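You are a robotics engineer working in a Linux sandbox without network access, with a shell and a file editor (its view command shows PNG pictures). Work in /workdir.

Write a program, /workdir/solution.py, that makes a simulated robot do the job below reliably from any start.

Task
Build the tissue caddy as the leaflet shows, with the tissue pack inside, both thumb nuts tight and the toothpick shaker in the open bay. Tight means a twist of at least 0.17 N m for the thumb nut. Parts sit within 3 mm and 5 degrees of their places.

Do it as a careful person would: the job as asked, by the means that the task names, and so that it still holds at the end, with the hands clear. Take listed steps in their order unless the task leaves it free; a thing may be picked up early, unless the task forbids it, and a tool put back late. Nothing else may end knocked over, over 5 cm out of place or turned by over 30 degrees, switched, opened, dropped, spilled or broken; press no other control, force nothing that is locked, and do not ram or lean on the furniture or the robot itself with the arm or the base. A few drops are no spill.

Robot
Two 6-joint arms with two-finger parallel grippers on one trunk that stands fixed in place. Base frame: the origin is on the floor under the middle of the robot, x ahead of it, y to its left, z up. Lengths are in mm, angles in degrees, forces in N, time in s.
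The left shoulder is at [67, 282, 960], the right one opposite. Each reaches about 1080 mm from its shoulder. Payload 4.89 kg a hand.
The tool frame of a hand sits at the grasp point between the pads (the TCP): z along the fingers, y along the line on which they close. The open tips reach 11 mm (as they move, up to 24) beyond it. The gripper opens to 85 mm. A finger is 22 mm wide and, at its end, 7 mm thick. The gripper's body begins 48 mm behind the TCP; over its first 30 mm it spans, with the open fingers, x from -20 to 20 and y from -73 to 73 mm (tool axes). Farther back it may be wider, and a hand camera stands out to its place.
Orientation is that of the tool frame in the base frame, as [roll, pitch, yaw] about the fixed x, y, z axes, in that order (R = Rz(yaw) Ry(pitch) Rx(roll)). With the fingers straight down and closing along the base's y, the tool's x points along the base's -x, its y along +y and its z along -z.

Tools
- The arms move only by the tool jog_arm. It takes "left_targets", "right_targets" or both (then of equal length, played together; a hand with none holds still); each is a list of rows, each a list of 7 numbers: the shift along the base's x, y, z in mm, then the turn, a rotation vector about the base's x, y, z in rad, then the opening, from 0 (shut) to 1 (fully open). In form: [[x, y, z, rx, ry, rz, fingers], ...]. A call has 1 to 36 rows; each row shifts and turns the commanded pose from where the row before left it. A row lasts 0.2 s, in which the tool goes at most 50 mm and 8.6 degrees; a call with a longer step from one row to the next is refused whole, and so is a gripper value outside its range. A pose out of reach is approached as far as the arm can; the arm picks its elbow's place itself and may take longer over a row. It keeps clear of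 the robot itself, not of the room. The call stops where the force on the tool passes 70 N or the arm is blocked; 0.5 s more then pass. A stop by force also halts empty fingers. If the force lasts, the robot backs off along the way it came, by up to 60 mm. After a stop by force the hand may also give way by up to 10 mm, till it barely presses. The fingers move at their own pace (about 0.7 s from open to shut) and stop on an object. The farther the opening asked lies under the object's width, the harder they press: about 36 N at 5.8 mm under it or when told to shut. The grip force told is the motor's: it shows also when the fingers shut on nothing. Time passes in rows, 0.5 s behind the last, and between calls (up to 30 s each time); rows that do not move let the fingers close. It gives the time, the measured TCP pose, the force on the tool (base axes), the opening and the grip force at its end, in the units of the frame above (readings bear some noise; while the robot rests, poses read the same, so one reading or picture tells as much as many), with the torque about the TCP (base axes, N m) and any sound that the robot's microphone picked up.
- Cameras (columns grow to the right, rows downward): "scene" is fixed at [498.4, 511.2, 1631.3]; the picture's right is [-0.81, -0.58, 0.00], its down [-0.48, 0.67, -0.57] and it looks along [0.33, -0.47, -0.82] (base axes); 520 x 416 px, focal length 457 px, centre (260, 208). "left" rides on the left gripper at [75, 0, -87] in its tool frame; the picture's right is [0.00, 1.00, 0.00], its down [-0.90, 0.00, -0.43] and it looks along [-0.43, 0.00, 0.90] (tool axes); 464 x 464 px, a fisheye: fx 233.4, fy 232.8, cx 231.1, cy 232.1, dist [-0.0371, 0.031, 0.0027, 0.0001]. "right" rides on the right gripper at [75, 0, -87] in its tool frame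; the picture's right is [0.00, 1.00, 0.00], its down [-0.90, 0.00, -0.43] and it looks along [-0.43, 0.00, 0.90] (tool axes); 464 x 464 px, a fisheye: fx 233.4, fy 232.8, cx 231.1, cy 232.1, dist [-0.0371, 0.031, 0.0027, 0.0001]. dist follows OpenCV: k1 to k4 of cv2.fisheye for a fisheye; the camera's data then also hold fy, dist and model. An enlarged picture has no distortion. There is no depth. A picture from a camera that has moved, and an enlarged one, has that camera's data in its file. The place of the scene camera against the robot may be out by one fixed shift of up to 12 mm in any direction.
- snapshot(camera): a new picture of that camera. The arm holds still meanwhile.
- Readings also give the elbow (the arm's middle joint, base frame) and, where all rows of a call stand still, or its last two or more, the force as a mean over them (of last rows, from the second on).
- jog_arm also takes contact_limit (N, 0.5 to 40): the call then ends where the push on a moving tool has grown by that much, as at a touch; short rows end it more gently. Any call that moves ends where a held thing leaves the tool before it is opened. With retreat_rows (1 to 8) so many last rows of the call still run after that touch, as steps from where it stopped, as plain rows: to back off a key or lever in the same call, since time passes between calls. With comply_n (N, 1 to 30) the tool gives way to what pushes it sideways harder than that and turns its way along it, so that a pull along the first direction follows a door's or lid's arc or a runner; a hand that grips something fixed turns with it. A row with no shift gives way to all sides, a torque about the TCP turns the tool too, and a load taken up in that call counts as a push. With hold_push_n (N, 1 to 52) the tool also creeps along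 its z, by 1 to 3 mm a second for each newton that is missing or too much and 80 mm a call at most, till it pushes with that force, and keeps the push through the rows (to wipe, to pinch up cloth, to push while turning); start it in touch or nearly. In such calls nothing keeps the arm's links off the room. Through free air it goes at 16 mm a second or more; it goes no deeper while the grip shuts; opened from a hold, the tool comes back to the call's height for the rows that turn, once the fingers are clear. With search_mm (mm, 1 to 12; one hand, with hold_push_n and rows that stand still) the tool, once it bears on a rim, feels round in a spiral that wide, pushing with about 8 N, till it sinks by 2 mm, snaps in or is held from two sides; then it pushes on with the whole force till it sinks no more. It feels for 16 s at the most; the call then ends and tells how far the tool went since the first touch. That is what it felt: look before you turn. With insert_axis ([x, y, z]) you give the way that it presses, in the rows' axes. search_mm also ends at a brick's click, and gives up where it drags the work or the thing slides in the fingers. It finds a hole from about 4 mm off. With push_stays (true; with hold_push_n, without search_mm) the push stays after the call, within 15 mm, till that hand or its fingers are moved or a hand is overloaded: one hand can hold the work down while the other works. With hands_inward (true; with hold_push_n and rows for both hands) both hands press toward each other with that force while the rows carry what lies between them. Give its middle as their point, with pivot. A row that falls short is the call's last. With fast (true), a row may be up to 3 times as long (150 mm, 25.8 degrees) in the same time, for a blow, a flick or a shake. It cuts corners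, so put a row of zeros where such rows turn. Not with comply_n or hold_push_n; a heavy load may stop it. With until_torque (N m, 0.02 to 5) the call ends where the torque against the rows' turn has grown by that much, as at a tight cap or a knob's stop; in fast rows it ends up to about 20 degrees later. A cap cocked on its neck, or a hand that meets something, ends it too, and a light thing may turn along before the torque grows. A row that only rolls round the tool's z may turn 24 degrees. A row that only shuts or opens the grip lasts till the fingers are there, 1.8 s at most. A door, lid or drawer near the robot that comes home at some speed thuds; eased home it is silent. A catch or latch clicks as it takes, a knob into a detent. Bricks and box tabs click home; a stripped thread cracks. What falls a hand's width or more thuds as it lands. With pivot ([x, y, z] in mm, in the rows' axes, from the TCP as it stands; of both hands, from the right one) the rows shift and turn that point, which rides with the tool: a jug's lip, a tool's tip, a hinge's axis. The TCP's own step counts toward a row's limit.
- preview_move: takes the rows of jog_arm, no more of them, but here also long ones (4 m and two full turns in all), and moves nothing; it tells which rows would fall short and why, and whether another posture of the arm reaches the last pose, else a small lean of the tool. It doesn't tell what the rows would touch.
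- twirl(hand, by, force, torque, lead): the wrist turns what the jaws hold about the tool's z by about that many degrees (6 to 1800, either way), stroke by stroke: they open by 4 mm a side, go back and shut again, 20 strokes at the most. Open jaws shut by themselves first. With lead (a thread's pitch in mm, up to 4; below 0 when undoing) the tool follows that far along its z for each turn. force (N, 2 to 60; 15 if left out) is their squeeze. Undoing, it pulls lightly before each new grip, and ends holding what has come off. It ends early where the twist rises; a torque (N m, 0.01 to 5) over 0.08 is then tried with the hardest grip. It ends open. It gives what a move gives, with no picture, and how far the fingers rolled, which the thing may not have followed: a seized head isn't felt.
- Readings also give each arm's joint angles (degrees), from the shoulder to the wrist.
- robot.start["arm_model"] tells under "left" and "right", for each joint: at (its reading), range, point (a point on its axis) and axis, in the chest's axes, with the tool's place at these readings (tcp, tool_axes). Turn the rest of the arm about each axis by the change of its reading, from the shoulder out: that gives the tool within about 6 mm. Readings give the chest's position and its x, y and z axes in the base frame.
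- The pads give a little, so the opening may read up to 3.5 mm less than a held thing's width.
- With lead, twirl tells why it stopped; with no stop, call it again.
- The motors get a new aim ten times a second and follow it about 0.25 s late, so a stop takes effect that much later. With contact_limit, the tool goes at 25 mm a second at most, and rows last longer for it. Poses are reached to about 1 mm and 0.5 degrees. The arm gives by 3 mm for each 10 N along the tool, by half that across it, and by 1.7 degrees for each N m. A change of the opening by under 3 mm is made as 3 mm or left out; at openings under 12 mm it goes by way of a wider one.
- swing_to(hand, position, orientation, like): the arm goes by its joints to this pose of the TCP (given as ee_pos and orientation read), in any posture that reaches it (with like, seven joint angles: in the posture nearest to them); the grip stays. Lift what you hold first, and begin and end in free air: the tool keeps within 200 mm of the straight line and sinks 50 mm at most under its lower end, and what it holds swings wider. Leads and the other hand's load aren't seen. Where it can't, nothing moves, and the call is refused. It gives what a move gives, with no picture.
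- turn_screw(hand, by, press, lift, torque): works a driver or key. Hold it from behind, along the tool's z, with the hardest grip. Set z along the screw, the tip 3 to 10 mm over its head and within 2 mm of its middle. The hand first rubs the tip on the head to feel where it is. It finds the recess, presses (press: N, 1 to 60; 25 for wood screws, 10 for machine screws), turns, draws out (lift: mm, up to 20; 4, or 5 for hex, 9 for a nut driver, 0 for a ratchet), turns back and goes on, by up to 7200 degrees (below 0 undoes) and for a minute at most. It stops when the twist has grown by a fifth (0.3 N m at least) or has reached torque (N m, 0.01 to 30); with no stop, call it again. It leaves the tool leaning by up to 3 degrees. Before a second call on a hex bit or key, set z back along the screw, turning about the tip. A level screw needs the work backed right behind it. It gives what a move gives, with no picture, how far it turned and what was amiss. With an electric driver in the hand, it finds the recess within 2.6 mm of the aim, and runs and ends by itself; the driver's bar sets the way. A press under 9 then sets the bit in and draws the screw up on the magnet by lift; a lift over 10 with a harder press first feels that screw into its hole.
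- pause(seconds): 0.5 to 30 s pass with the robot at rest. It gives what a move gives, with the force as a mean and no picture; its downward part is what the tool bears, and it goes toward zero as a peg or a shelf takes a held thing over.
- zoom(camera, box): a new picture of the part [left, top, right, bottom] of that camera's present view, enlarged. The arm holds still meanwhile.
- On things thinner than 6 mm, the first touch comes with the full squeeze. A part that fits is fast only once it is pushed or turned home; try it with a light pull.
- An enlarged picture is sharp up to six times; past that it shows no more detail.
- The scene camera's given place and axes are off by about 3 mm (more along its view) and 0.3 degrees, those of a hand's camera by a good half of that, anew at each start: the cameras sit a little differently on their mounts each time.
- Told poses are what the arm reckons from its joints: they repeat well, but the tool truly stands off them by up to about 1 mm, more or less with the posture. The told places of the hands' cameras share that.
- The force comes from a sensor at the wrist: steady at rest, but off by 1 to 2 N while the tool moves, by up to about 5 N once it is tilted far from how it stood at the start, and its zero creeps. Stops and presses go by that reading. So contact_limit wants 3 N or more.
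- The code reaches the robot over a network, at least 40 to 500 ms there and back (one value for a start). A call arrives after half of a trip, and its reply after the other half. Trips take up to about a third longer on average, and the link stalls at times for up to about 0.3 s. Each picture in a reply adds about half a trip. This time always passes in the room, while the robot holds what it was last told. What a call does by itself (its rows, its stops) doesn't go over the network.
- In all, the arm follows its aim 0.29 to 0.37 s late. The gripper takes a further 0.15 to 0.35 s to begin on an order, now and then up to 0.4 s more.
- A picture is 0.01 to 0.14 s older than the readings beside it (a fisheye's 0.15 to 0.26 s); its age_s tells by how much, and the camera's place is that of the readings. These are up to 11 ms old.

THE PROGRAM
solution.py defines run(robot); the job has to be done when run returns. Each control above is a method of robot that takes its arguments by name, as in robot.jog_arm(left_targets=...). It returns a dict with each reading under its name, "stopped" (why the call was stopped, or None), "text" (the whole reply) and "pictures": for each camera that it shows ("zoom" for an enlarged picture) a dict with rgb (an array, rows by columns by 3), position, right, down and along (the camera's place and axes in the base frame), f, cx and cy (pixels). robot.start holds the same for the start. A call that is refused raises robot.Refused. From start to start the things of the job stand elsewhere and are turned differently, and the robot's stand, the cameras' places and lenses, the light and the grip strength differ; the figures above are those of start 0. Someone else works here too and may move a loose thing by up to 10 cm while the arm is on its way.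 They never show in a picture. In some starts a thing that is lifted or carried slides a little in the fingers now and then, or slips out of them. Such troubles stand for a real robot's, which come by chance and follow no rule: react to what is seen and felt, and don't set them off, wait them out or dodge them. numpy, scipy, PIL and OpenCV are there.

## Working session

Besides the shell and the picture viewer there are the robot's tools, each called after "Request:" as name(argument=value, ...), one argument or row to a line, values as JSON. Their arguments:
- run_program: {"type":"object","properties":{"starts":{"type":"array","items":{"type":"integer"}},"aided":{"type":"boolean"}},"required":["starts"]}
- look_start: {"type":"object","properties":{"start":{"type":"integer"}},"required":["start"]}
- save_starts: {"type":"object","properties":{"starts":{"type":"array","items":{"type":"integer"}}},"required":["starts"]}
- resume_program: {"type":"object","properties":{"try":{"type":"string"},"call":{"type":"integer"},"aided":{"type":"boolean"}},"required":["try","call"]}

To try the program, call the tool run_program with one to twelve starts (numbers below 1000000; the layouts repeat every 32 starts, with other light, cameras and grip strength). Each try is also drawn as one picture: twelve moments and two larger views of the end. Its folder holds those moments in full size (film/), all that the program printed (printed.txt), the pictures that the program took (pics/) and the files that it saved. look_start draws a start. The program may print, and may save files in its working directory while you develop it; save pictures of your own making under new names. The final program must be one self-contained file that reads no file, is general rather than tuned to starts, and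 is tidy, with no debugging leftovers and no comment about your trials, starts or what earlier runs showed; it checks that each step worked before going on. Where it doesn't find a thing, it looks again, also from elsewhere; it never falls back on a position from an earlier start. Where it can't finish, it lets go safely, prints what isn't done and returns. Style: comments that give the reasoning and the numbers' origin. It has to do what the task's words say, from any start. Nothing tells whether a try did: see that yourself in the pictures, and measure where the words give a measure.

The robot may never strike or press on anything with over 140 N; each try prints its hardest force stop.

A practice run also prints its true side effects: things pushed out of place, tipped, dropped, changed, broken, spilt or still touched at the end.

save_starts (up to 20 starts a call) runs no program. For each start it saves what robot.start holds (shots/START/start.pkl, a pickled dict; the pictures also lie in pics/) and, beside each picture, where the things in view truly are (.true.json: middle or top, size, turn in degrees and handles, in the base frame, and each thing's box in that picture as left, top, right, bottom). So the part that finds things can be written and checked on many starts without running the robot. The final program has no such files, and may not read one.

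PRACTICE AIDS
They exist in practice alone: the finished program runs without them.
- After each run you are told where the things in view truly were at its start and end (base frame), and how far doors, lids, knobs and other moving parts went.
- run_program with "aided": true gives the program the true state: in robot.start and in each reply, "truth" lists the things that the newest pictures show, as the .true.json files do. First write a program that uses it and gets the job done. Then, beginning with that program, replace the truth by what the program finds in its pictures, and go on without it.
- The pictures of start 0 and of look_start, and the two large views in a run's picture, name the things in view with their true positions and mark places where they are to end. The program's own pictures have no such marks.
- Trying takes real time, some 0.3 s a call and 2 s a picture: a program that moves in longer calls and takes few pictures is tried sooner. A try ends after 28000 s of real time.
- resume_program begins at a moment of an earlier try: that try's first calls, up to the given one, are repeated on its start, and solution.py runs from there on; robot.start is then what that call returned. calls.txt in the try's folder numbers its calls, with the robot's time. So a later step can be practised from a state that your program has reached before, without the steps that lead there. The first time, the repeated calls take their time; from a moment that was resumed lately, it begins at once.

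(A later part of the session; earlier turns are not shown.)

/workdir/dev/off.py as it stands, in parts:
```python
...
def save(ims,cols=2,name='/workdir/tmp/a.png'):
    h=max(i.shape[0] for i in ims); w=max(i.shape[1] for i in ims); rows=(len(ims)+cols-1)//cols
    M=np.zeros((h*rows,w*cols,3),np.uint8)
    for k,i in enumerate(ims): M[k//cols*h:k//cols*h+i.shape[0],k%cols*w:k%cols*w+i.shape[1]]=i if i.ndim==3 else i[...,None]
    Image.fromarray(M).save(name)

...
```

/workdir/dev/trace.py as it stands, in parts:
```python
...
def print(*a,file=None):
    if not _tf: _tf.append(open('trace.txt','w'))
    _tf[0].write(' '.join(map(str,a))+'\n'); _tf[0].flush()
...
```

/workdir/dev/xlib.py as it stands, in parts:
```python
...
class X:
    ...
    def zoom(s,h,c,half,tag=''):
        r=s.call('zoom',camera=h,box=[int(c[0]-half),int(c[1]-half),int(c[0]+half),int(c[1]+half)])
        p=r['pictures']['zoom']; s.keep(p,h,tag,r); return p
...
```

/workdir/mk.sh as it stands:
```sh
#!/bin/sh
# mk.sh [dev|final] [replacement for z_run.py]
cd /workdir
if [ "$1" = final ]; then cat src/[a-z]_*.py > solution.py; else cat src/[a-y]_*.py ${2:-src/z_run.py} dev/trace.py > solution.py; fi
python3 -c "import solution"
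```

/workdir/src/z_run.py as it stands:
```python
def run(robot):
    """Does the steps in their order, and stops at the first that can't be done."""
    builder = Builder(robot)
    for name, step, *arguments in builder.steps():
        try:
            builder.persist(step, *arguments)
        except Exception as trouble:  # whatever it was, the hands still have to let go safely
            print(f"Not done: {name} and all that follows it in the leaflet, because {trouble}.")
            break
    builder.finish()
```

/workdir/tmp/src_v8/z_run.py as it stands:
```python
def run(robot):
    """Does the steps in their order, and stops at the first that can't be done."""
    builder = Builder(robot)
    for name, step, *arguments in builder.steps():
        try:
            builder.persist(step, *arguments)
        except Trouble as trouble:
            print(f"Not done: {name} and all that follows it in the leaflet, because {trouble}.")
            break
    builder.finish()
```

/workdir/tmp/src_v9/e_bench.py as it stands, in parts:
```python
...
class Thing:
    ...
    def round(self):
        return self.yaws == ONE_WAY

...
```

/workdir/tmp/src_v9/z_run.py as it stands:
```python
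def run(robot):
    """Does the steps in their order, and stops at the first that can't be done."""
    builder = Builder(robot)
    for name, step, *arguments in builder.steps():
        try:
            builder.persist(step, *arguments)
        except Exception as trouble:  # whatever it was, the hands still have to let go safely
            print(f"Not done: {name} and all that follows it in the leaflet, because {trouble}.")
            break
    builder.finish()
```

View /workdir/runs/045_start28/film.png

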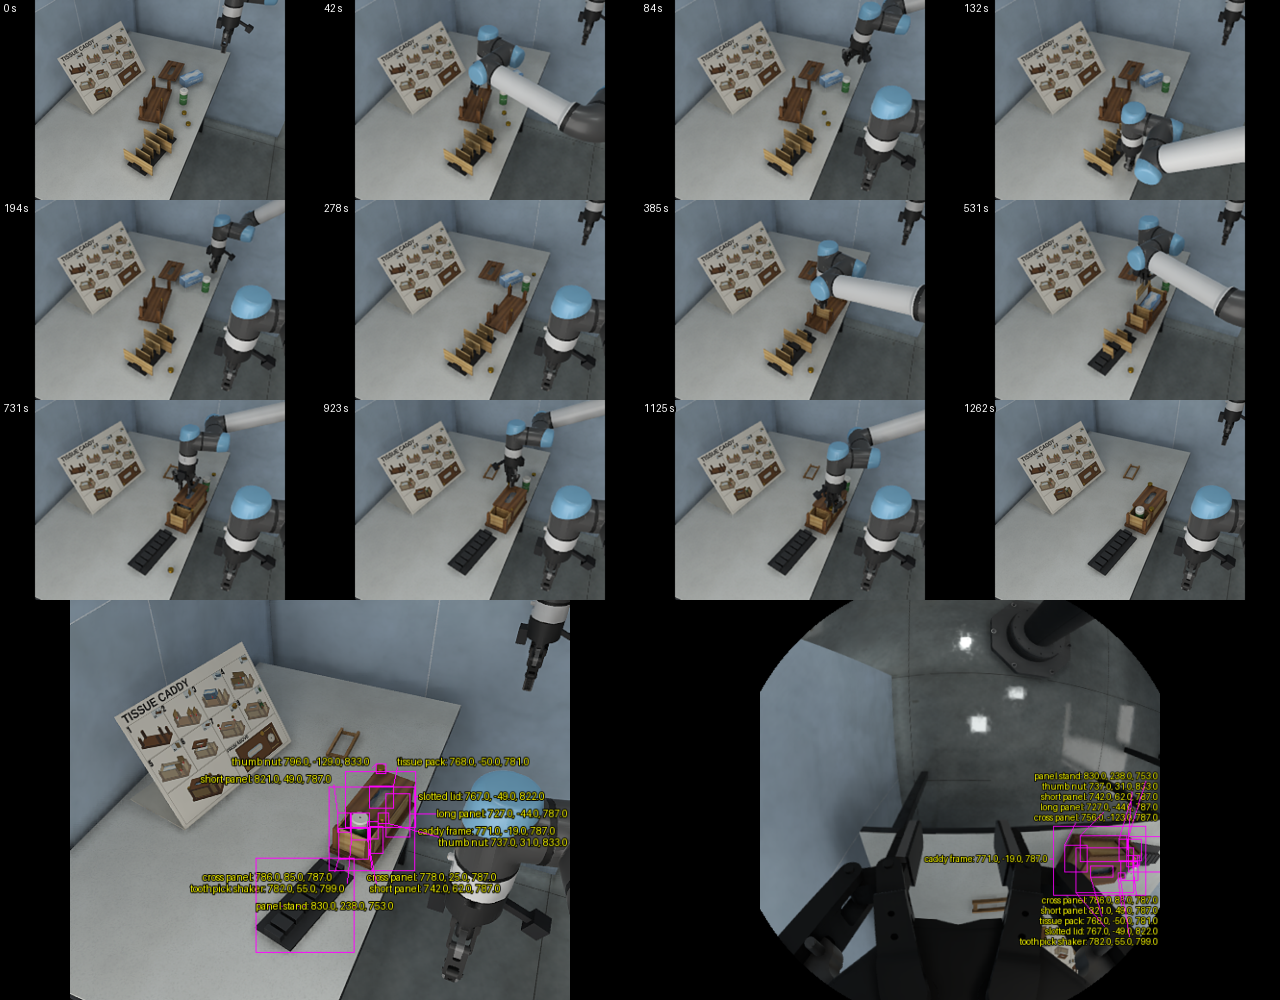

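```bash
cd /workdir && cat > tmp/fin.py <<'EOF'
import numpy as np
# frame (x,y,yaw); then cross, long, short (x,y,yaw), pack, lid, shaker, nuts, from the runs' true end places
E={22:((750,15,14),[(852,41,-76),(648,-11,-76),(794,25,-76)],[(731,-31,14),(711,46,14)],[(833,-6,14),(814,72,14)],(720,7,-166),(721,7,-166),(824,33),[(784,65),(657,-49)]),
23:((778,-22,71),[(813,77,-19),(745,-122,-19),(794,20,-19)],[(807,-64,-109),(731,-38,-109)],[(841,35,71),(765,62,71)],(768,-52,71),(769,-52,-109),(803,48),[(783,-135),(755,33)]),
24:((768,-17,-107),[(756,-61,-16),(799,83,-17),(739,-118,-17)],[(738,22,-107),(815,-1,-107)],[(709,-77,-107),(785,-100,-107)],(777,12,74),(777,12,74),(747,-90),[(760,95),(794,-72)]),
25:((759,10,107),[(791,-90,17),(747,53,17),(728,110,17)],[(730,-31,-73),(806,-7,-73)],[(776,94,-73),(699,69,-73)],(767,-20,-73),(769,-19,-73),(738,80),[(708,41),(828,-79)]),
26:((782,45,-88),[(785,-59,2),(779,150,2),(784,0,2)],[(741,74,-88),(821,76,-88)],[(744,-32,-88),(824,-28,-88)],(781,75,-88),(781,76,92),(784,-30),[(823,1),(739,149)]),
27:((744,-71,48),[(775,-39,-42),(674,-149,-42),(816,6,-43)],[(754,-121,48),(694,-66,48)],[(825,-43,48),(765,10,48)],(724,-94,-132),(725,-94,-132),(796,-16),[(703,-176),(745,-11)]),
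28:((771,-19,82),[(778,25,-8),(756,-123,-8),(786,85,-8)],[(727,-44,-98)],[(821,49,-98),(742,62,-98)],(768,-50,82),(767,-49,82),(782,55),[(737,31),(796,-129)]),
29:((725,-99,57),[(669,-188,-32),(749,-61,-33),(782,-11,-32)],[(675,-104,57),(743,-147,57)],[(799,-58,57),(732,-15,58)],(709,-125,-122),(710,-125,58),(765,-36),[(716,-40),(702,-210)]),
30:((776,-23,-114),[(733,-120,-24),(819,73,-24),(758,-65,-24)],[(752,20,66),(825,-12,66)],[(781,-108,-114),(709,-75,-114)],(788,3,-114),(788,4,66),(744,-92),[(782,89),(793,-81)]),
31:((777,58,-71),[(792,16,19),(742,157,19),(812,-40,19)],[(729,74,-71),(805,100,-71)],[(764,-25,-71),(839,1,-71)],(768,87,-72),(767,87,-70),(801,-11),[(704,144),(829,29)])}
SE=dict(cross=[(-105,0),(45,0),(105,0)],long=[(-30,40),(-30,-40)],short=[(75,40),(75,-40)],pack=[(-30,0)],lid=[(-30,0)],shaker=[(75,0)],nut=[(-105,-40),(45,40)])
for s,(f,c,l,sh,p,lid,k,n) in E.items():
    out={};ang=0
    for name,items in zip(SE,(c,l,sh,[p],[lid],[k],n)):
        for it in items:
            z=(complex(*it[:2])-complex(*f[:2]))/np.exp(1j*np.radians(f[2]))
            out[name]=max(out.get(name,0),min(abs(z-complex(*q)) for q in SE[name]))
            if len(it)>2: ang=max(ang,abs((it[2]-f[2]+45)%90-45))
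    print(s,{a:round(float(b),1) for a,b in out.items()},'deg',ang)
EOF
python3 tmp/fin.py; ls runs/045_start28/pics | tail -12; ls runs/045_start28/pics | wc -l; ls runs/045_start28/film; for d in runs/045_*; do echo $d $(grep twirl $d/calls.txt | awk '{print $1}' | tr '\n' ' '); done; grep -v "jog_arm$\|zoom$\|twirl$" runs/045_*/calls.txt | head
```

```text
22 {'cross': 0.9, 'long': 0.6, 'short': 0.9, 'pack': 1.2, 'lid': 0.8, 'shaker': 1.2, 'nut': 0.8} deg 0
23 {'cross': 1.5, 'long': 1.1, 'short': 1.2, 'pack': 1.7, 'lid': 1.8, 'shaker': 1.1, 'nut': 1.5} deg 0
24 {'cross': 1.8, 'long': 1.5, 'short': 1.2, 'pack': 0.4, 'lid': 0.4, 'shaker': 1.6, 'nut': 0.9} deg 1
25 {'cross': 1.4, 'long': 0.8, 'short': 1.0, 'pack': 1.5, 'lid': 1.3, 'shaker': 2.0, 'nut': 0.5} deg 0
26 {'cross': 1.1, 'long': 0.4, 'short': 0.9, 'pack': 0.1, 'lid': 1.0, 'shaker': 0.6, 'nut': 0.8} deg 0
27 {'cross': 2.0, 'long': 1.0, 'short': 1.6, 'pack': 0.7, 'lid': 1.3, 'shaker': 2.0, 'nut': 0.6} deg 1
28 {'cross': 0.9, 'long': 0.9, 'short': 1.2, 'pack': 1.7, 'lid': 0.3, 'shaker': 0.6, 'nut': 0.7} deg 0
29 {'cross': 1.5, 'long': 1.6, 'short': 0.7, 'pack': 0.9, 'lid': 1.6, 'shaker': 0.9, 'nut': 1.3} deg 1
30 {'cross': 1.1, 'long': 0.8, 'short': 1.1, 'pack': 1.4, 'lid': 0.5, 'shaker': 1.6, 'nut': 1.4} deg 0
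31 {'cross': 1.5, 'long': 0.8, 'short': 1.0, 'pack': 1.0, 'lid': 0.7, 'shaker': 2.0, 'nut': 1.0} deg 1
495_zoom.json
495_zoom.png
499_zoom.json
499_zoom.png
503_zoom.json
503_zoom.png
504_zoom.json
504_zoom.png
510_zoom.json
510_zoom.png
514_zoom.json
514_zoom.png
252
00_0s.png
01_42s.png
02_84s.png
03_132s.png
04_194s.png
05_278s.png
06_385s.png
07_531s.png
08_731s.png
09_923s.png
10_1125s.png
11_1262s.png
runs/045_start22 393 396 399 422 425
runs/045_start23 341 344 368 371
runs/045_start24 324 327 354 357 360
runs/045_start25 317 320 323 352 355
runs/045_start26 362 365 392 395
runs/045_start27 329 332 356 359
runs/045_start28 398 401 404 430 433 436
runs/045_start29 366 369 396 399
runs/045_start30 336 339 342 391 394 397
runs/045_start31 320 323 389 392
```

```bash
cd /workdir && python3 - <<'EOF'
from PIL import Image, ImageDraw
import glob
ds=sorted(glob.glob('runs/045_*'))
W=300
im=Image.new('RGB',(W*5,W*2+W),'white'); d=ImageDraw.Draw(im)
for i,r in enumerate(ds):
    f=sorted(glob.glob(r+'/film/11_*'))[0]
    p=Image.open(f).convert('RGB'); w,h=p.size
    p=p.crop((int(w*.3),int(h*.1),int(w*.3)+int(h*.8),int(h*.9))).resize((W,W),Image.LANCZOS)
    im.paste(p,(W*(i%5),W*(i//5))); d.text((W*(i%5)+4,W*(i//5)+4),r[-7:],fill='yellow')
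ps=sorted(glob.glob('runs/045_start28/pics/*zoom.png'))
for i,f in enumerate([ps[-24],ps[-21],ps[-18],ps[-3],ps[-2]]):
    im.paste(Image.open(f).convert('RGB').resize((W,W),Image.LANCZOS),(W*i,2*W)); d.text((W*i+4,2*W+4),f[-12:],fill='yellow')
im.save('tmp/a.png')
EOF
```

```text
(no output)
```

View /workdir/tmp/a.png

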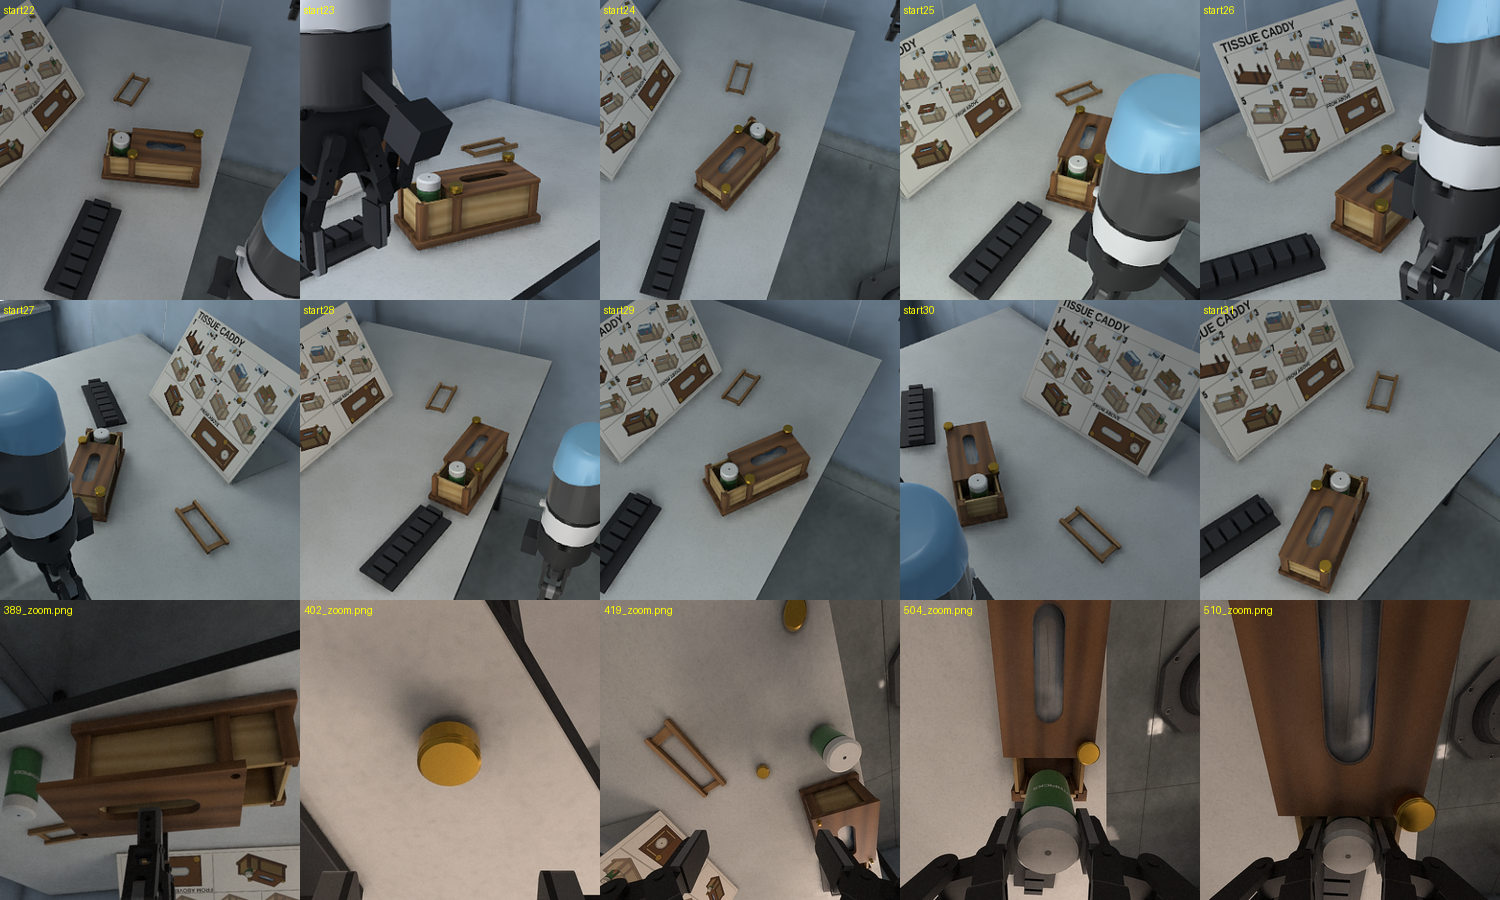

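```bash
cd /workdir && cat > tmp/sheet.py <<'EOF'
from PIL import Image, ImageDraw
import glob,sys
r=sys.argv[1]; lo,hi=int(sys.argv[2]),int(sys.argv[3]); W=int(sys.argv[4]) if len(sys.argv)>4 else 200
ps=[p for p in sorted(glob.glob(f'runs/{r}/pics/*zoom.png')) if lo<=int(p.split('/')[-1][:3])<=hi]
C=1600//W; im=Image.new('RGB',(W*C,W*-(-len(ps)//C)),'white'); d=ImageDraw.Draw(im)
for i,f in enumerate(ps):
    im.paste(Image.open(f).convert('RGB').resize((W,W),Image.LANCZOS),(W*(i%C),W*(i//C))); d.text((W*(i%C)+3,W*(i//C)+3),f[-12:-9],fill='yellow')
im.save('tmp/a.png')
EOF
python3 tmp/sheet.py 045_start28 270 520
```

```text
(no output)
```

View /workdir/tmp/a.png

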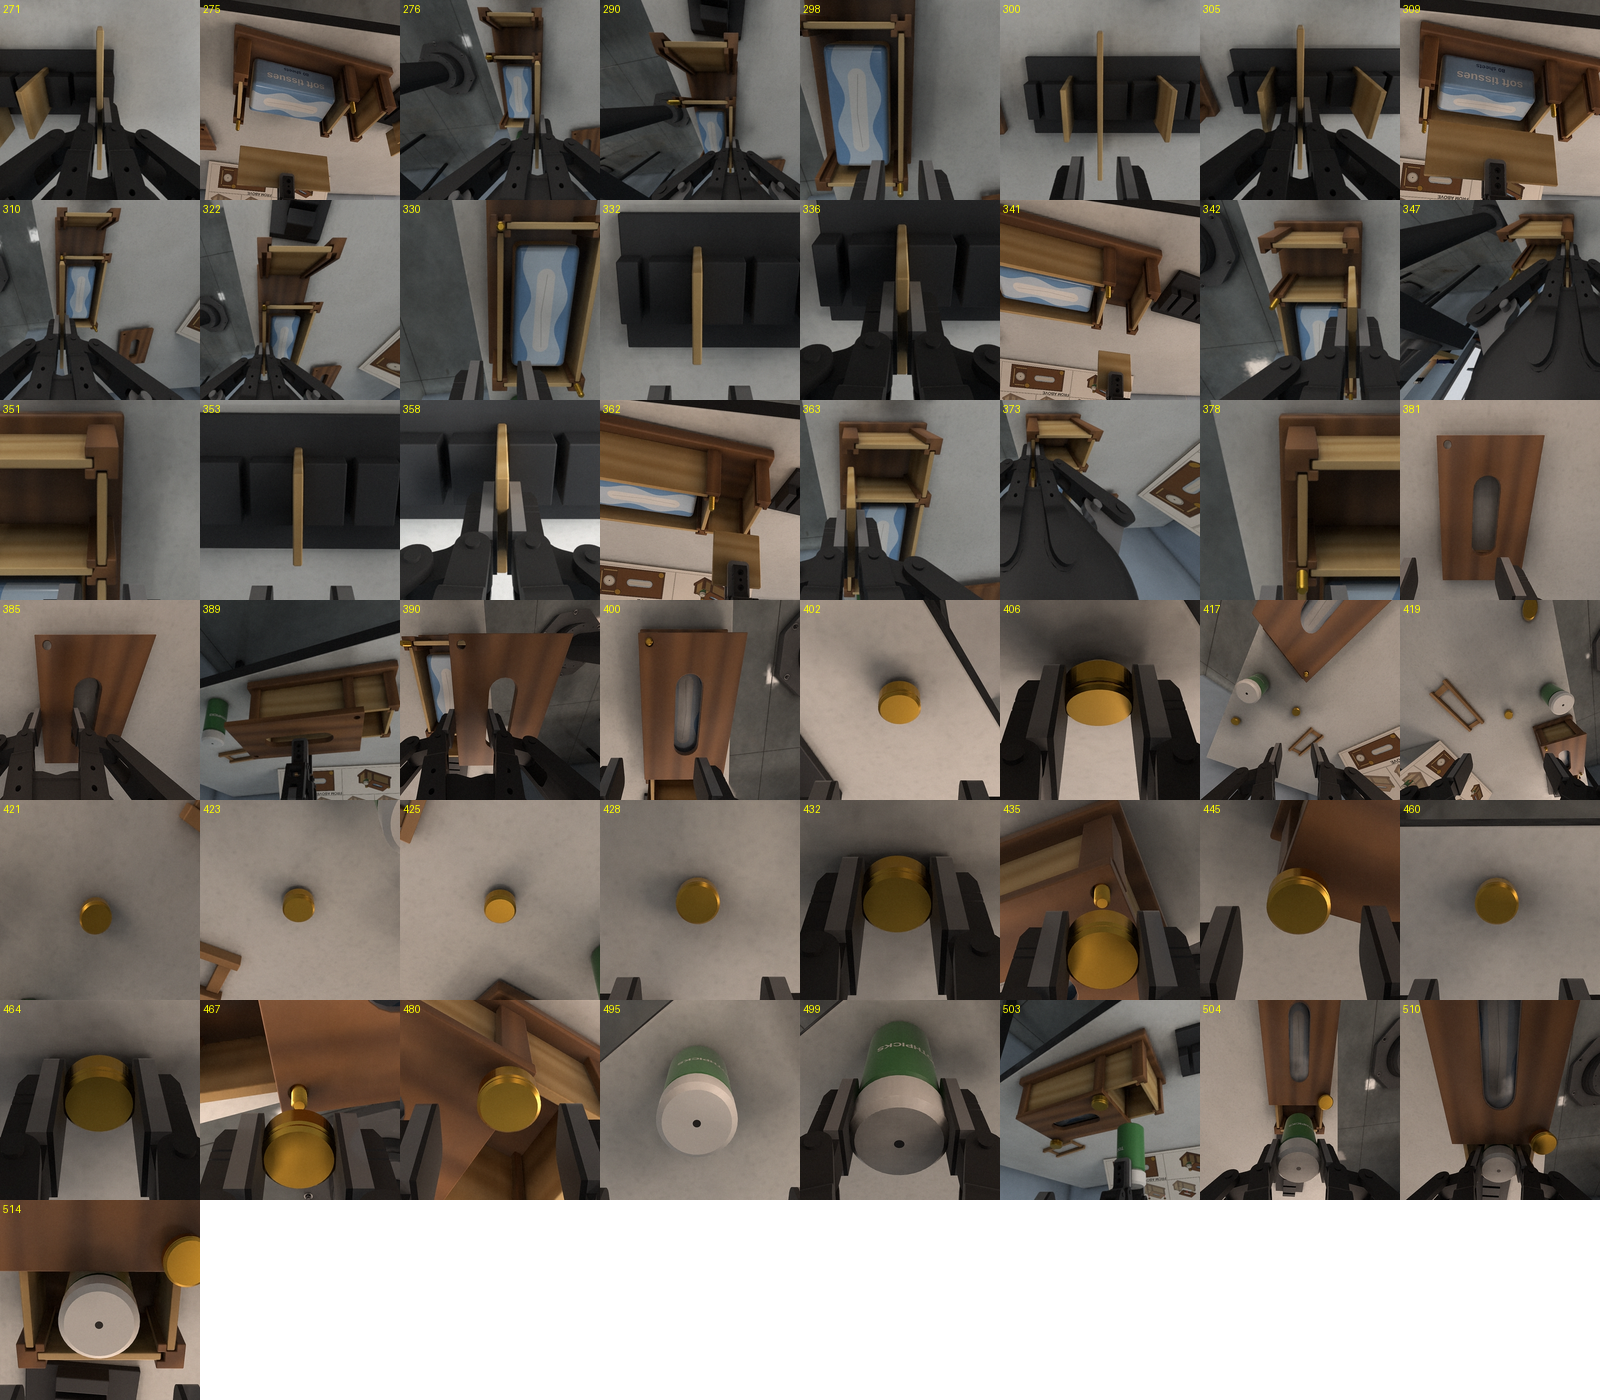

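```bash
cd /workdir && cmp solution.py runs/045_start22/solution.py && cp solution.py tmp/final_045.py && ./mk.sh dev && echo built
```

```text
built
```

Request:
run_program(
  starts=[22,23,24,25,26,27,28,29,30,31],
  aided=true,
)

```text
start 22: the program ran to its end; ended at 1094 s after 376 calls; force stops 0; side effects: none; picture: runs/046_start22/film.png
truly, at the start (base frame, mm): caddy frame middle [797.0, 25.0, 787.0], turned 15.0 degrees; cross panel middle [818.0, 180.0, 779.0], turned 2.0 degrees; cross panel middle [815.0, 276.0, 779.0], turned 2.0 degrees; cross panel middle [813.0, 340.0, 779.0], turned 2.0 degrees; long panel middle [812.0, 372.0, 779.0], turned 2.0 degrees; long panel middle [816.0, 244.0, 779.0], turned 2.0 degrees; short panel middle [817.0, 212.0, 779.0], turned 2.0 degrees; short panel middle [814.0, 308.0, 779.0], turned 2.0 degrees; tissue pack middle [770.0, -233.0, 765.0], turned -99.0 degrees; slotted lid middle [891.0, -236.0, 756.0], turned -95.0 degrees; toothpick shaker middle [770.0, -127.0, 783.0], turned -169.0 degrees; thumb nut middle [876.0, -96.0, 747.0], turned 79.0 degrees; thumb nut middle [946.0, -93.0, 747.0], turned 177.0 degrees; lid rest middle [891.0, -236.0, 746.0], turned -95.0 degrees
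truly, at the end (base frame, mm): caddy frame middle [746.0, 15.0, 787.0], turned 15.0 degrees; cross panel middle [848.0, 42.0, 787.0], turned -75.0 degrees; cross panel middle [645.0, -13.0, 787.0], turned -75.0 degrees; cross panel middle [790.0, 26.0, 787.0], turned -75.0 degrees; long panel middle [728.0, -31.0, 787.0], turned 15.0 degrees; long panel middle [707.0, 46.0, 787.0], turned 15.0 degrees; short panel middle [829.0, -4.0, 787.0], turned 15.0 degrees; short panel middle [810.0, 73.0, 787.0], turned 15.0 degrees; tissue pack middle [718.0, 6.0, 781.0], turned -166.0 degrees; slotted lid middle [718.0, 6.0, 822.0], turned -165.0 degrees; toothpick shaker middle [820.0, 34.0, 799.0], turned -151.0 degrees; thumb nut middle [780.0, 65.0, 833.0], turned -175.0 degrees; thumb nut middle [655.0, -51.0, 833.0], turned 125.0 degrees; panel stand middle [815.0, 276.0, 753.0], turned -88.0 degrees

start 23: the program ran to its end; ended at 1038 s after 389 calls; force stops 0; side effects: none; picture: runs/046_start23/film.png
truly, at the start (base frame, mm): caddy frame middle [887.0, -71.0, 787.0], turned 96.0 degrees; cross panel middle [873.0, 145.0, 779.0], turned 2.0 degrees; cross panel middle [870.0, 241.0, 779.0], turned 2.0 degrees; cross panel middle [868.0, 305.0, 779.0], turned 2.0 degrees; long panel middle [867.0, 337.0, 779.0], turned 2.0 degrees; long panel middle [871.0, 209.0, 779.0], turned 2.0 degrees; short panel middle [872.0, 177.0, 779.0], turned 2.0 degrees; short panel middle [869.0, 273.0, 779.0], turned 2.0 degrees; tissue pack middle [767.0, -293.0, 765.0], turned 42.0 degrees; slotted lid middle [989.0, -329.0, 756.0], turned -102.0 degrees; toothpick shaker middle [761.0, 20.0, 783.0], turned 108.0 degrees; thumb nut middle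 [678.0, -23.0, 747.0], turned -136.0 degrees; thumb nut middle [680.0, 63.0, 747.0], turned -16.0 degrees; lid rest middle [989.0, -329.0, 746.0], turned -102.0 degrees
truly, at the end (base frame, mm): caddy frame middle [777.0, -25.0, 787.0], turned 72.0 degrees; cross panel middle [809.0, 75.0, 787.0], turned -18.0 degrees; cross panel middle [791.0, 18.0, 787.0], turned -18.0 degrees; cross panel middle [746.0, -125.0, 787.0], turned -18.0 degrees; long panel middle [806.0, -65.0, 787.0], turned -108.0 degrees; long panel middle [730.0, -41.0, 787.0], turned -108.0 degrees; short panel middle [838.0, 35.0, 787.0], turned 72.0 degrees; short panel middle [762.0, 59.0, 787.0], turned 72.0 degrees; tissue pack middle [769.0, -54.0, 781.0], turned 72.0 degrees; slotted lid middle [769.0, -53.0, 822.0], turned -108.0 degrees; toothpick shaker middle [801.0, 47.0, 799.0], turned -82.0 degrees; thumb nut middle [753.0, 30.0, 833.0], turned -13.0 degrees; thumb nut middle [783.0, -137.0, 833.0], turned 85.0 degrees

start 24: the program ran to its end; ended at 1091 s after 380 calls; force stops 0; side effects: none; picture: runs/046_start24/film.png
truly, at the start (base frame, mm): caddy frame middle [873.0, -83.0, 787.0], turned -81.0 degrees; cross panel middle [843.0, 152.0, 779.0], turned 9.0 degrees; cross panel middle [828.0, 247.0, 779.0], turned 9.0 degrees; cross panel middle [819.0, 310.0, 779.0], turned 9.0 degrees; long panel middle [814.0, 342.0, 779.0], turned 9.0 degrees; long panel middle [833.0, 215.0, 779.0], turned 9.0 degrees; short panel middle [838.0, 184.0, 779.0], turned 9.0 degrees; short panel middle [823.0, 279.0, 779.0], turned 9.0 degrees; tissue pack middle [738.0, -361.0, 765.0], turned -6.0 degrees; slotted lid middle [882.0, -320.0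, 756.0], turned -82.0 degrees; toothpick shaker middle [688.0, 11.0, 783.0], turned -133.0 degrees; thumb nut middle [714.0, -166.0, 747.0], turned -142.0 degrees; thumb nut middle [718.0, -227.0, 747.0], turned -149.0 degrees; panel stand middle [828.0, 247.0, 753.0], turned -81.0 degrees; lid rest middle [882.0, -320.0, 746.0], turned -82.0 degrees
truly, at the end (base frame, mm): caddy frame middle [768.0, -18.0, 787.0], turned -107.0 degrees; cross panel middle [756.0, -61.0, 787.0], turned -17.0 degrees; cross panel middle [799.0, 82.0, 787.0], turned -17.0 degrees; cross panel middle [738.0, -119.0, 787.0], turned -17.0 degrees; long panel middle [739.0, 22.0, 787.0], turned -107.0 degrees; long panel middle [816.0, -1.0, 787.0], turned -107.0 degrees; short panel middle [708.0, -79.0, 787.0], turned -107.0 degrees; short panel middle [785.0, -101.0, 787.0], turned -107.0 degrees; tissue pack middle [777.0, 12.0, 781.0], turned 74.0 degrees; slotted lid middle [777.0, 11.0, 822.0], turned 73.0 degrees; toothpick shaker middle [747.0, -90.0, 799.0], turned 128.0 degrees; thumb nut middle [761.0, 94.0, 833.0], turned -62.0 degrees; thumb nut middle [793.0, -73.0, 833.0], turned -39.0 degrees; panel stand middle [828.0, 248.0, 753.0], turned -81.0 degrees; lid rest middle [882.0, -320.0, 746.0], turned -82.0 degrees

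start 25: the program ran to its end; ended at 1195 s after 414 calls; force stops 0; side effects: none; picture: runs/046_start25/film.png
truly, at the start (base frame, mm): caddy frame middle [811.0, -7.0, 787.0], turned 177.0 degrees; cross panel middle [775.0, 198.0, 779.0], turned 1.0 degrees; cross panel middle [773.0, 294.0, 779.0], turned 1.0 degrees; cross panel middle [771.0, 358.0, 779.0], turned 1.0 degrees; long panel middle [770.0, 390.0, 779.0], turned 1.0 degrees; long panel middle [773.0, 262.0, 779.0], turned 1.0 degrees; short panel middle [774.0, 230.0, 779.0], turned 1.0 degrees; short panel middle [772.0, 326.0, 779.0], turned 1.0 degrees; tissue pack middle [700.0, -236.0, 765.0], turned 146.0 degrees; slotted lid middle [924.0, -247.0, 756.0], turned -112.0 degrees; toothpick shaker middle [609.0, 55.0, 783.0], turned -14.0 degrees; thumb nut middle [894.0, 153.0, 747.0], turned 163.0 degrees; thumb nut middle [670.0, -107.0, 747.0], turned 48.0 degrees; panel stand middle [773.0, 294.0, 753.0], turned -89.0 degrees
truly, at the end (base frame, mm): caddy frame middle [752.0, -2.0, 787.0], turned 107.0 degrees; cross panel middle [738.0, 41.0, 787.0], turned 18.0 degrees; cross panel middle [783.0, -102.0, 787.0], turned 17.0 degrees; cross panel middle [720.0, 98.0, 787.0], turned 17.0 degrees; long panel middle [723.0, -42.0, 787.0], turned -73.0 degrees; long panel middle [799.0, -19.0, 787.0], turned -73.0 degrees; short panel middle [767.0, 82.0, 787.0], turned -73.0 degrees; short panel middle [691.0, 57.0, 787.0], turned -73.0 degrees; tissue pack middle [760.0, -31.0, 781.0], turned -72.0 degrees; slotted lid middle [761.0, -30.0, 822.0], turned -72.0 degrees; toothpick shaker middle [730.0, 68.0, 799.0], turned -32.0 degrees; thumb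 nut middle [700.0, 29.0, 833.0], turned -99.0 degrees; thumb nut middle [821.0, -90.0, 833.0], turned 136.0 degrees; panel stand middle [773.0, 293.0, 753.0], turned -89.0 degrees

start 26: the program ran to its end; ended at 1204 s after 423 calls; force stops 0; side effects: none; picture: runs/046_start26/film.png
truly, at the start (base frame, mm): caddy frame middle [880.0, -4.0, 787.0], turned -96.0 degrees; cross panel middle [825.0, 242.0, 779.0], turned -28.0 degrees; cross panel middle [871.0, 326.0, 779.0], turned -28.0 degrees; cross panel middle [901.0, 383.0, 779.0], turned -28.0 degrees; long panel middle [916.0, 411.0, 779.0], turned -28.0 degrees; long panel middle [855.0, 298.0, 779.0], turned -28.0 degrees; short panel middle [840.0, 270.0, 779.0], turned -28.0 degrees; short panel middle [886.0, 354.0, 779.0], turned -28.0 degrees; tissue pack middle [716.0, -169.0, 765.0], turned -82.0 degrees; slotted lid middle [846.0, -253.0, 756.0], turned -84.0 degrees; toothpick shaker middle [656.0, 189.0, 783.0], turned -14.0 degrees; thumb nut middle [725.0, -18.0, 747.0], turned -28.0 degrees; thumb nut middle [714.0, 121.0, 747.0], turned 15.0 degrees; lid rest middle [846.0, -253.0, 746.0], turned -84.0 degrees; panel stand middle [871.0, 326.0, 753.0], turned -118.0 degrees
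truly, at the end (base frame, mm): caddy frame middle [784.0, 47.0, 787.0], turned -89.0 degrees; cross panel middle [786.0, -58.0, 787.0], turned 1.0 degrees; cross panel middle [782.0, 152.0, 787.0], turned 1.0 degrees; cross panel middle [786.0, 2.0, 787.0], turned 1.0 degrees; long panel middle [744.0, 77.0, 787.0], turned -89.0 degrees; long panel middle [824.0, 77.0, 787.0], turned -89.0 degrees; short panel middle [746.0, -29.0, 787.0], turned -89.0 degrees; short panel middle [825.0, -27.0, 787.0], turned -89.0 degrees; tissue pack middle [784.0, 77.0, 781.0], turned -89.0 degrees; slotted lid middle [784.0, 76.0, 822.0], turned 91.0 degrees; toothpick shaker middle [787.0, -29.0, 799.0], turned -99.0 degrees; thumb nut middle [742.0, 151.0, 833.0], turned 73.0 degrees; thumb nut middle [825.0, 3.0, 833.0], turned 129.0 degrees; panel stand middle [870.0, 326.0, 753.0], turned -118.0 degrees; lid rest middle [847.0, -253.0, 746.0], turned -84.0 degrees

start 27: the program ran to its end; ended at 1055 s after 385 calls; force stops 0; side effects: none; picture: runs/046_start27/film.png
truly, at the start (base frame, mm): caddy frame middle [801.0, -122.0, 787.0], turned 9.0 degrees; cross panel middle [894.0, 107.0, 779.0], turned -15.0 degrees; cross panel middle [918.0, 200.0, 779.0], turned -15.0 degrees; cross panel middle [934.0, 262.0, 779.0], turned -15.0 degrees; long panel middle [942.0, 293.0, 779.0], turned -15.0 degrees; long panel middle [910.0, 169.0, 779.0], turned -15.0 degrees; short panel middle [902.0, 138.0, 779.0], turned -15.0 degrees; short panel middle [926.0, 231.0, 779.0], turned -15.0 degrees; tissue pack middle [725.0, -364.0, 765.0], turned -165.0 degrees; slotted lid middle [882.0, -316.0, 756.0], turned -95.0 degrees; toothpick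 shaker middle [798.0, 284.0, 783.0], turned -66.0 degrees; thumb nut middle [969.0, -66.0, 747.0], turned -157.0 degrees; thumb nut middle [855.0, 51.0, 747.0], turned -13.0 degrees; panel stand middle [918.0, 200.0, 753.0], turned -105.0 degrees
truly, at the end (base frame, mm): caddy frame middle [740.0, -73.0, 787.0], turned 54.0 degrees; cross panel middle [767.0, -38.0, 787.0], turned -36.0 degrees; cross panel middle [678.0, -158.0, 787.0], turned -37.0 degrees; cross panel middle [803.0, 10.0, 787.0], turned -36.0 degrees; long panel middle [754.0, -121.0, 787.0], turned 54.0 degrees; long panel middle [690.0, -73.0, 787.0], turned 54.0 degrees; short panel middle [816.0, -37.0, 787.0], turned 53.0 degrees; short panel middle [753.0, 11.0, 787.0], turned 54.0 degrees; tissue pack middle [722.0, -97.0, 781.0], turned -126.0 degrees; slotted lid middle [723.0, -98.0, 822.0], turned -126.0 degrees; toothpick shaker middle [784.0, -15.0, 799.0], turned -9.0 degrees; thumb nut middle [710.0, -182.0, 833.0], turned -150.0 degrees; thumb nut middle [734.0, -13.0, 833.0], turned 64.0 degrees

start 28: the program ran to its end; ended at 1428 s after 516 calls; force stops 0; side effects: none; picture: runs/046_start28/film.png
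truly, at the start (base frame, mm): caddy frame middle [930.0, -23.0, 787.0], turned 98.0 degrees; cross panel middle [809.0, 146.0, 779.0], turned -13.0 degrees; cross panel middle [831.0, 240.0, 779.0], turned -13.0 degrees; cross panel middle [845.0, 302.0, 779.0], turned -13.0 degrees; long panel middle [852.0, 333.0, 779.0], turned -13.0 degrees; long panel middle [824.0, 209.0, 779.0], turned -13.0 degrees; short panel middle [816.0, 177.0, 779.0], turned -13.0 degrees; short panel middle [838.0, 271.0, 779.0], turned -13.0 degrees; tissue pack middle [826.0, -259.0, 765.0], turned 55.0 degrees; slotted lid middle [953.0, -299.0, 756.0], turned -88.0 degrees; toothpick shaker middle [812.0, -89.0, 783.0], turned -153.0 degrees; thumb nut middle [782.0, -17.0, 747.0], turned -145.0 degrees; thumb nut middle [742.0, 42.0, 747.0], turned 94.0 degrees; black tray middle [315.0, 880.0, 755.0], turned 0.0 degrees; lid rest middle [953.0, -299.0, 746.0], turned -88.0 degrees
truly, at the end (base frame, mm): caddy frame middle [773.0, -20.0, 787.0], turned 82.0 degrees; cross panel middle [780.0, 25.0, 787.0], turned -8.0 degrees; cross panel middle [758.0, -124.0, 787.0], turned -9.0 degrees; cross panel middle [789.0, 84.0, 787.0], turned -8.0 degrees; long panel middle [729.0, -44.0, 787.0], turned -99.0 degrees; short panel middle [823.0, 48.0, 787.0], turned -98.0 degrees; short panel middle [744.0, 61.0, 787.0], turned -98.0 degrees; tissue pack middle [770.0, -50.0, 781.0], turned 81.0 degrees; slotted lid middle [769.0, -50.0, 822.0], turned 82.0 degrees; toothpick shaker middle [785.0, 53.0, 799.0], turned -93.0 degrees; thumb nut middle [740.0, 30.0, 833.0], turned -87.0 degrees; thumb nut middle [797.0, -130.0, 833.0], turned 105.0 degrees; panel stand middle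 [831.0, 239.0, 753.0], turned -103.0 degrees

start 29: the program ran to its end; ended at 1023 s after 376 calls; force stops 0; side effects: none; picture: runs/046_start29/film.png
truly, at the start (base frame, mm): caddy frame middle [744.0, -116.0, 787.0], turned 11.0 degrees; cross panel middle [921.0, 102.0, 779.0], turned 3.0 degrees; cross panel middle [917.0, 198.0, 779.0], turned 3.0 degrees; cross panel middle [914.0, 262.0, 779.0], turned 3.0 degrees; long panel middle [913.0, 294.0, 779.0], turned 3.0 degrees; long panel middle [918.0, 166.0, 779.0], turned 3.0 degrees; short panel middle [920.0, 134.0, 779.0], turned 3.0 degrees; short panel middle [916.0, 230.0, 779.0], turned 3.0 degrees; tissue pack middle [738.0, -315.0, 765.0], turned -100.0 degrees; slotted lid middle [905.0, -356.0, 756.0], turned -91.0 degrees; toothpick shaker middle [717.0, 145.0, 783.0], turned -122.0 degrees; thumb nut middle [765.0, 70.0, 747.0], turned 155.0 degrees; thumb nut middle [642.0, -245.0, 747.0], turned -43.0 degrees; panel stand middle [917.0, 198.0, 753.0], turned -87.0 degrees
truly, at the end (base frame, mm): caddy frame middle [725.0, -98.0, 787.0], turned 57.0 degrees; cross panel middle [750.0, -60.0, 787.0], turned -33.0 degrees; cross panel middle [669.0, -187.0, 787.0], turned -33.0 degrees; cross panel middle [783.0, -10.0, 787.0], turned -33.0 degrees; long panel middle [743.0, -145.0, 787.0], turned 57.0 degrees; long panel middle [676.0, -101.0, 787.0], turned 57.0 degrees; short panel middle [799.0, -57.0, 787.0], turned 57.0 degrees; short panel middle [732.0, -13.0, 787.0], turned 57.0 degrees; tissue pack middle [709.0, -124.0, 781.0], turned -122.0 degrees; slotted lid middle [709.0, -123.0, 822.0], turned 57.0 degrees; toothpick shaker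 middle [766.0, -35.0, 799.0], turned -85.0 degrees; thumb nut middle [716.0, -38.0, 833.0], turned -120.0 degrees; thumb nut middle [702.0, -208.0, 833.0], turned 50.0 degrees

start 30: the program ran to its end; ended at 1267 s after 419 calls; force stops 0; side effects: none; picture: runs/046_start30/film.png
truly, at the start (base frame, mm): caddy frame middle [877.0, -23.0, 787.0], turned -92.0 degrees; cross panel middle [728.0, 176.0, 779.0], turned -28.0 degrees; cross panel middle [773.0, 261.0, 779.0], turned -28.0 degrees; cross panel middle [803.0, 317.0, 779.0], turned -28.0 degrees; long panel middle [818.0, 346.0, 779.0], turned -28.0 degrees; long panel middle [758.0, 232.0, 779.0], turned -28.0 degrees; short panel middle [743.0, 204.0, 779.0], turned -28.0 degrees; short panel middle [788.0, 289.0, 779.0], turned -28.0 degrees; tissue pack middle [744.0, -296.0, 765.0], turned 167.0 degrees; slotted lid middle [889.0, -294.0, 756.0], turned -89.0 degrees; toothpick shaker middle [753.0, -68.0, 783.0], turned 8.0 degrees; thumb nut middle [1009.0, 175.0, 747.0], turned -91.0 degrees; thumb nut middle [971.0, -111.0, 747.0], turned -90.0 degrees; panel stand middle [773.0, 261.0, 753.0], turned -118.0 degrees
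truly, at the end (base frame, mm): caddy frame middle [753.0, -24.0, 787.0], turned -100.0 degrees; cross panel middle [735.0, -128.0, 787.0], turned -10.0 degrees; cross panel middle [771.0, 80.0, 787.0], turned -10.0 degrees; cross panel middle [746.0, -68.0, 787.0], turned -10.0 degrees; long panel middle [719.0, 13.0, 787.0], turned -100.0 degrees; long panel middle [798.0, -1.0, 787.0], turned -100.0 degrees; short panel middle [701.0, -90.0, 787.0], turned -100.0 degrees; short panel middle [780.0, -104.0, 787.0], turned -100.0 degrees; tissue pack middle [757.0, 5.0, 781.0], turned -100.0 degrees; slotted lid middle [759.0, 6.0, 822.0], turned 80.0 degrees; toothpick shaker middle [741.0, -97.0, 799.0], turned 67.0 degrees; thumb nut middle [731.0, 86.0, 833.0], turned -4.0 degrees; thumb nut middle [785.0, -75.0, 833.0], turned 46.0 degrees; panel stand middle [773.0, 261.0, 753.0], turned -118.0 degrees

start 31: the program ran to its end; ended at 1190 s after 345 calls; force stops 0; side effects: none; picture: runs/046_start31/film.png
truly, at the start (base frame, mm): caddy frame middle [864.0, -64.0, 787.0], turned -103.0 degrees; cross panel middle [908.0, 118.0, 779.0], turned -11.0 degrees; cross panel middle [925.0, 213.0, 779.0], turned -11.0 degrees; cross panel middle [937.0, 275.0, 779.0], turned -11.0 degrees; long panel middle [943.0, 307.0, 779.0], turned -11.0 degrees; long panel middle [920.0, 181.0, 779.0], turned -11.0 degrees; short panel middle [914.0, 150.0, 779.0], turned -11.0 degrees; short panel middle [931.0, 244.0, 779.0], turned -11.0 degrees; tissue pack middle [732.0, -321.0, 765.0], turned -99.0 degrees; slotted lid middle [931.0, -338.0, 756.0], turned -64.0 degrees; toothpick shaker middle [996.0, -118.0, 783.0], turned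 -7.0 degrees; thumb nut middle [711.0, -71.0, 747.0], turned -43.0 degrees; thumb nut middle [1010.0, -60.0, 747.0], turned 162.0 degrees; lid rest middle [931.0, -338.0, 746.0], turned -64.0 degrees; panel stand middle [925.0, 213.0, 753.0], turned -101.0 degrees
truly, at the end (base frame, mm): caddy frame middle [774.0, 57.0, 787.0], turned -71.0 degrees; cross panel middle [789.0, 15.0, 787.0], turned 19.0 degrees; cross panel middle [740.0, 157.0, 787.0], turned 19.0 degrees; cross panel middle [807.0, -42.0, 787.0], turned 19.0 degrees; long panel middle [726.0, 74.0, 787.0], turned -71.0 degrees; long panel middle [802.0, 98.0, 787.0], turned -71.0 degrees; short panel middle [759.0, -26.0, 787.0], turned -71.0 degrees; short panel middle [836.0, 0.0, 787.0], turned -71.0 degrees; tissue pack middle [764.0, 86.0, 781.0], turned -71.0 degrees; slotted lid middle [764.0, 86.0, 822.0], turned -72.0 degrees; toothpick shaker middle [996.0, -118.0, 783.0], turned -7.0 degrees; thumb nut middle [702.0, 144.0, 833.0], turned 71.0 degrees; thumb nut middle [1010.0, -60.0, 747.0], turned 162.0 degrees
```

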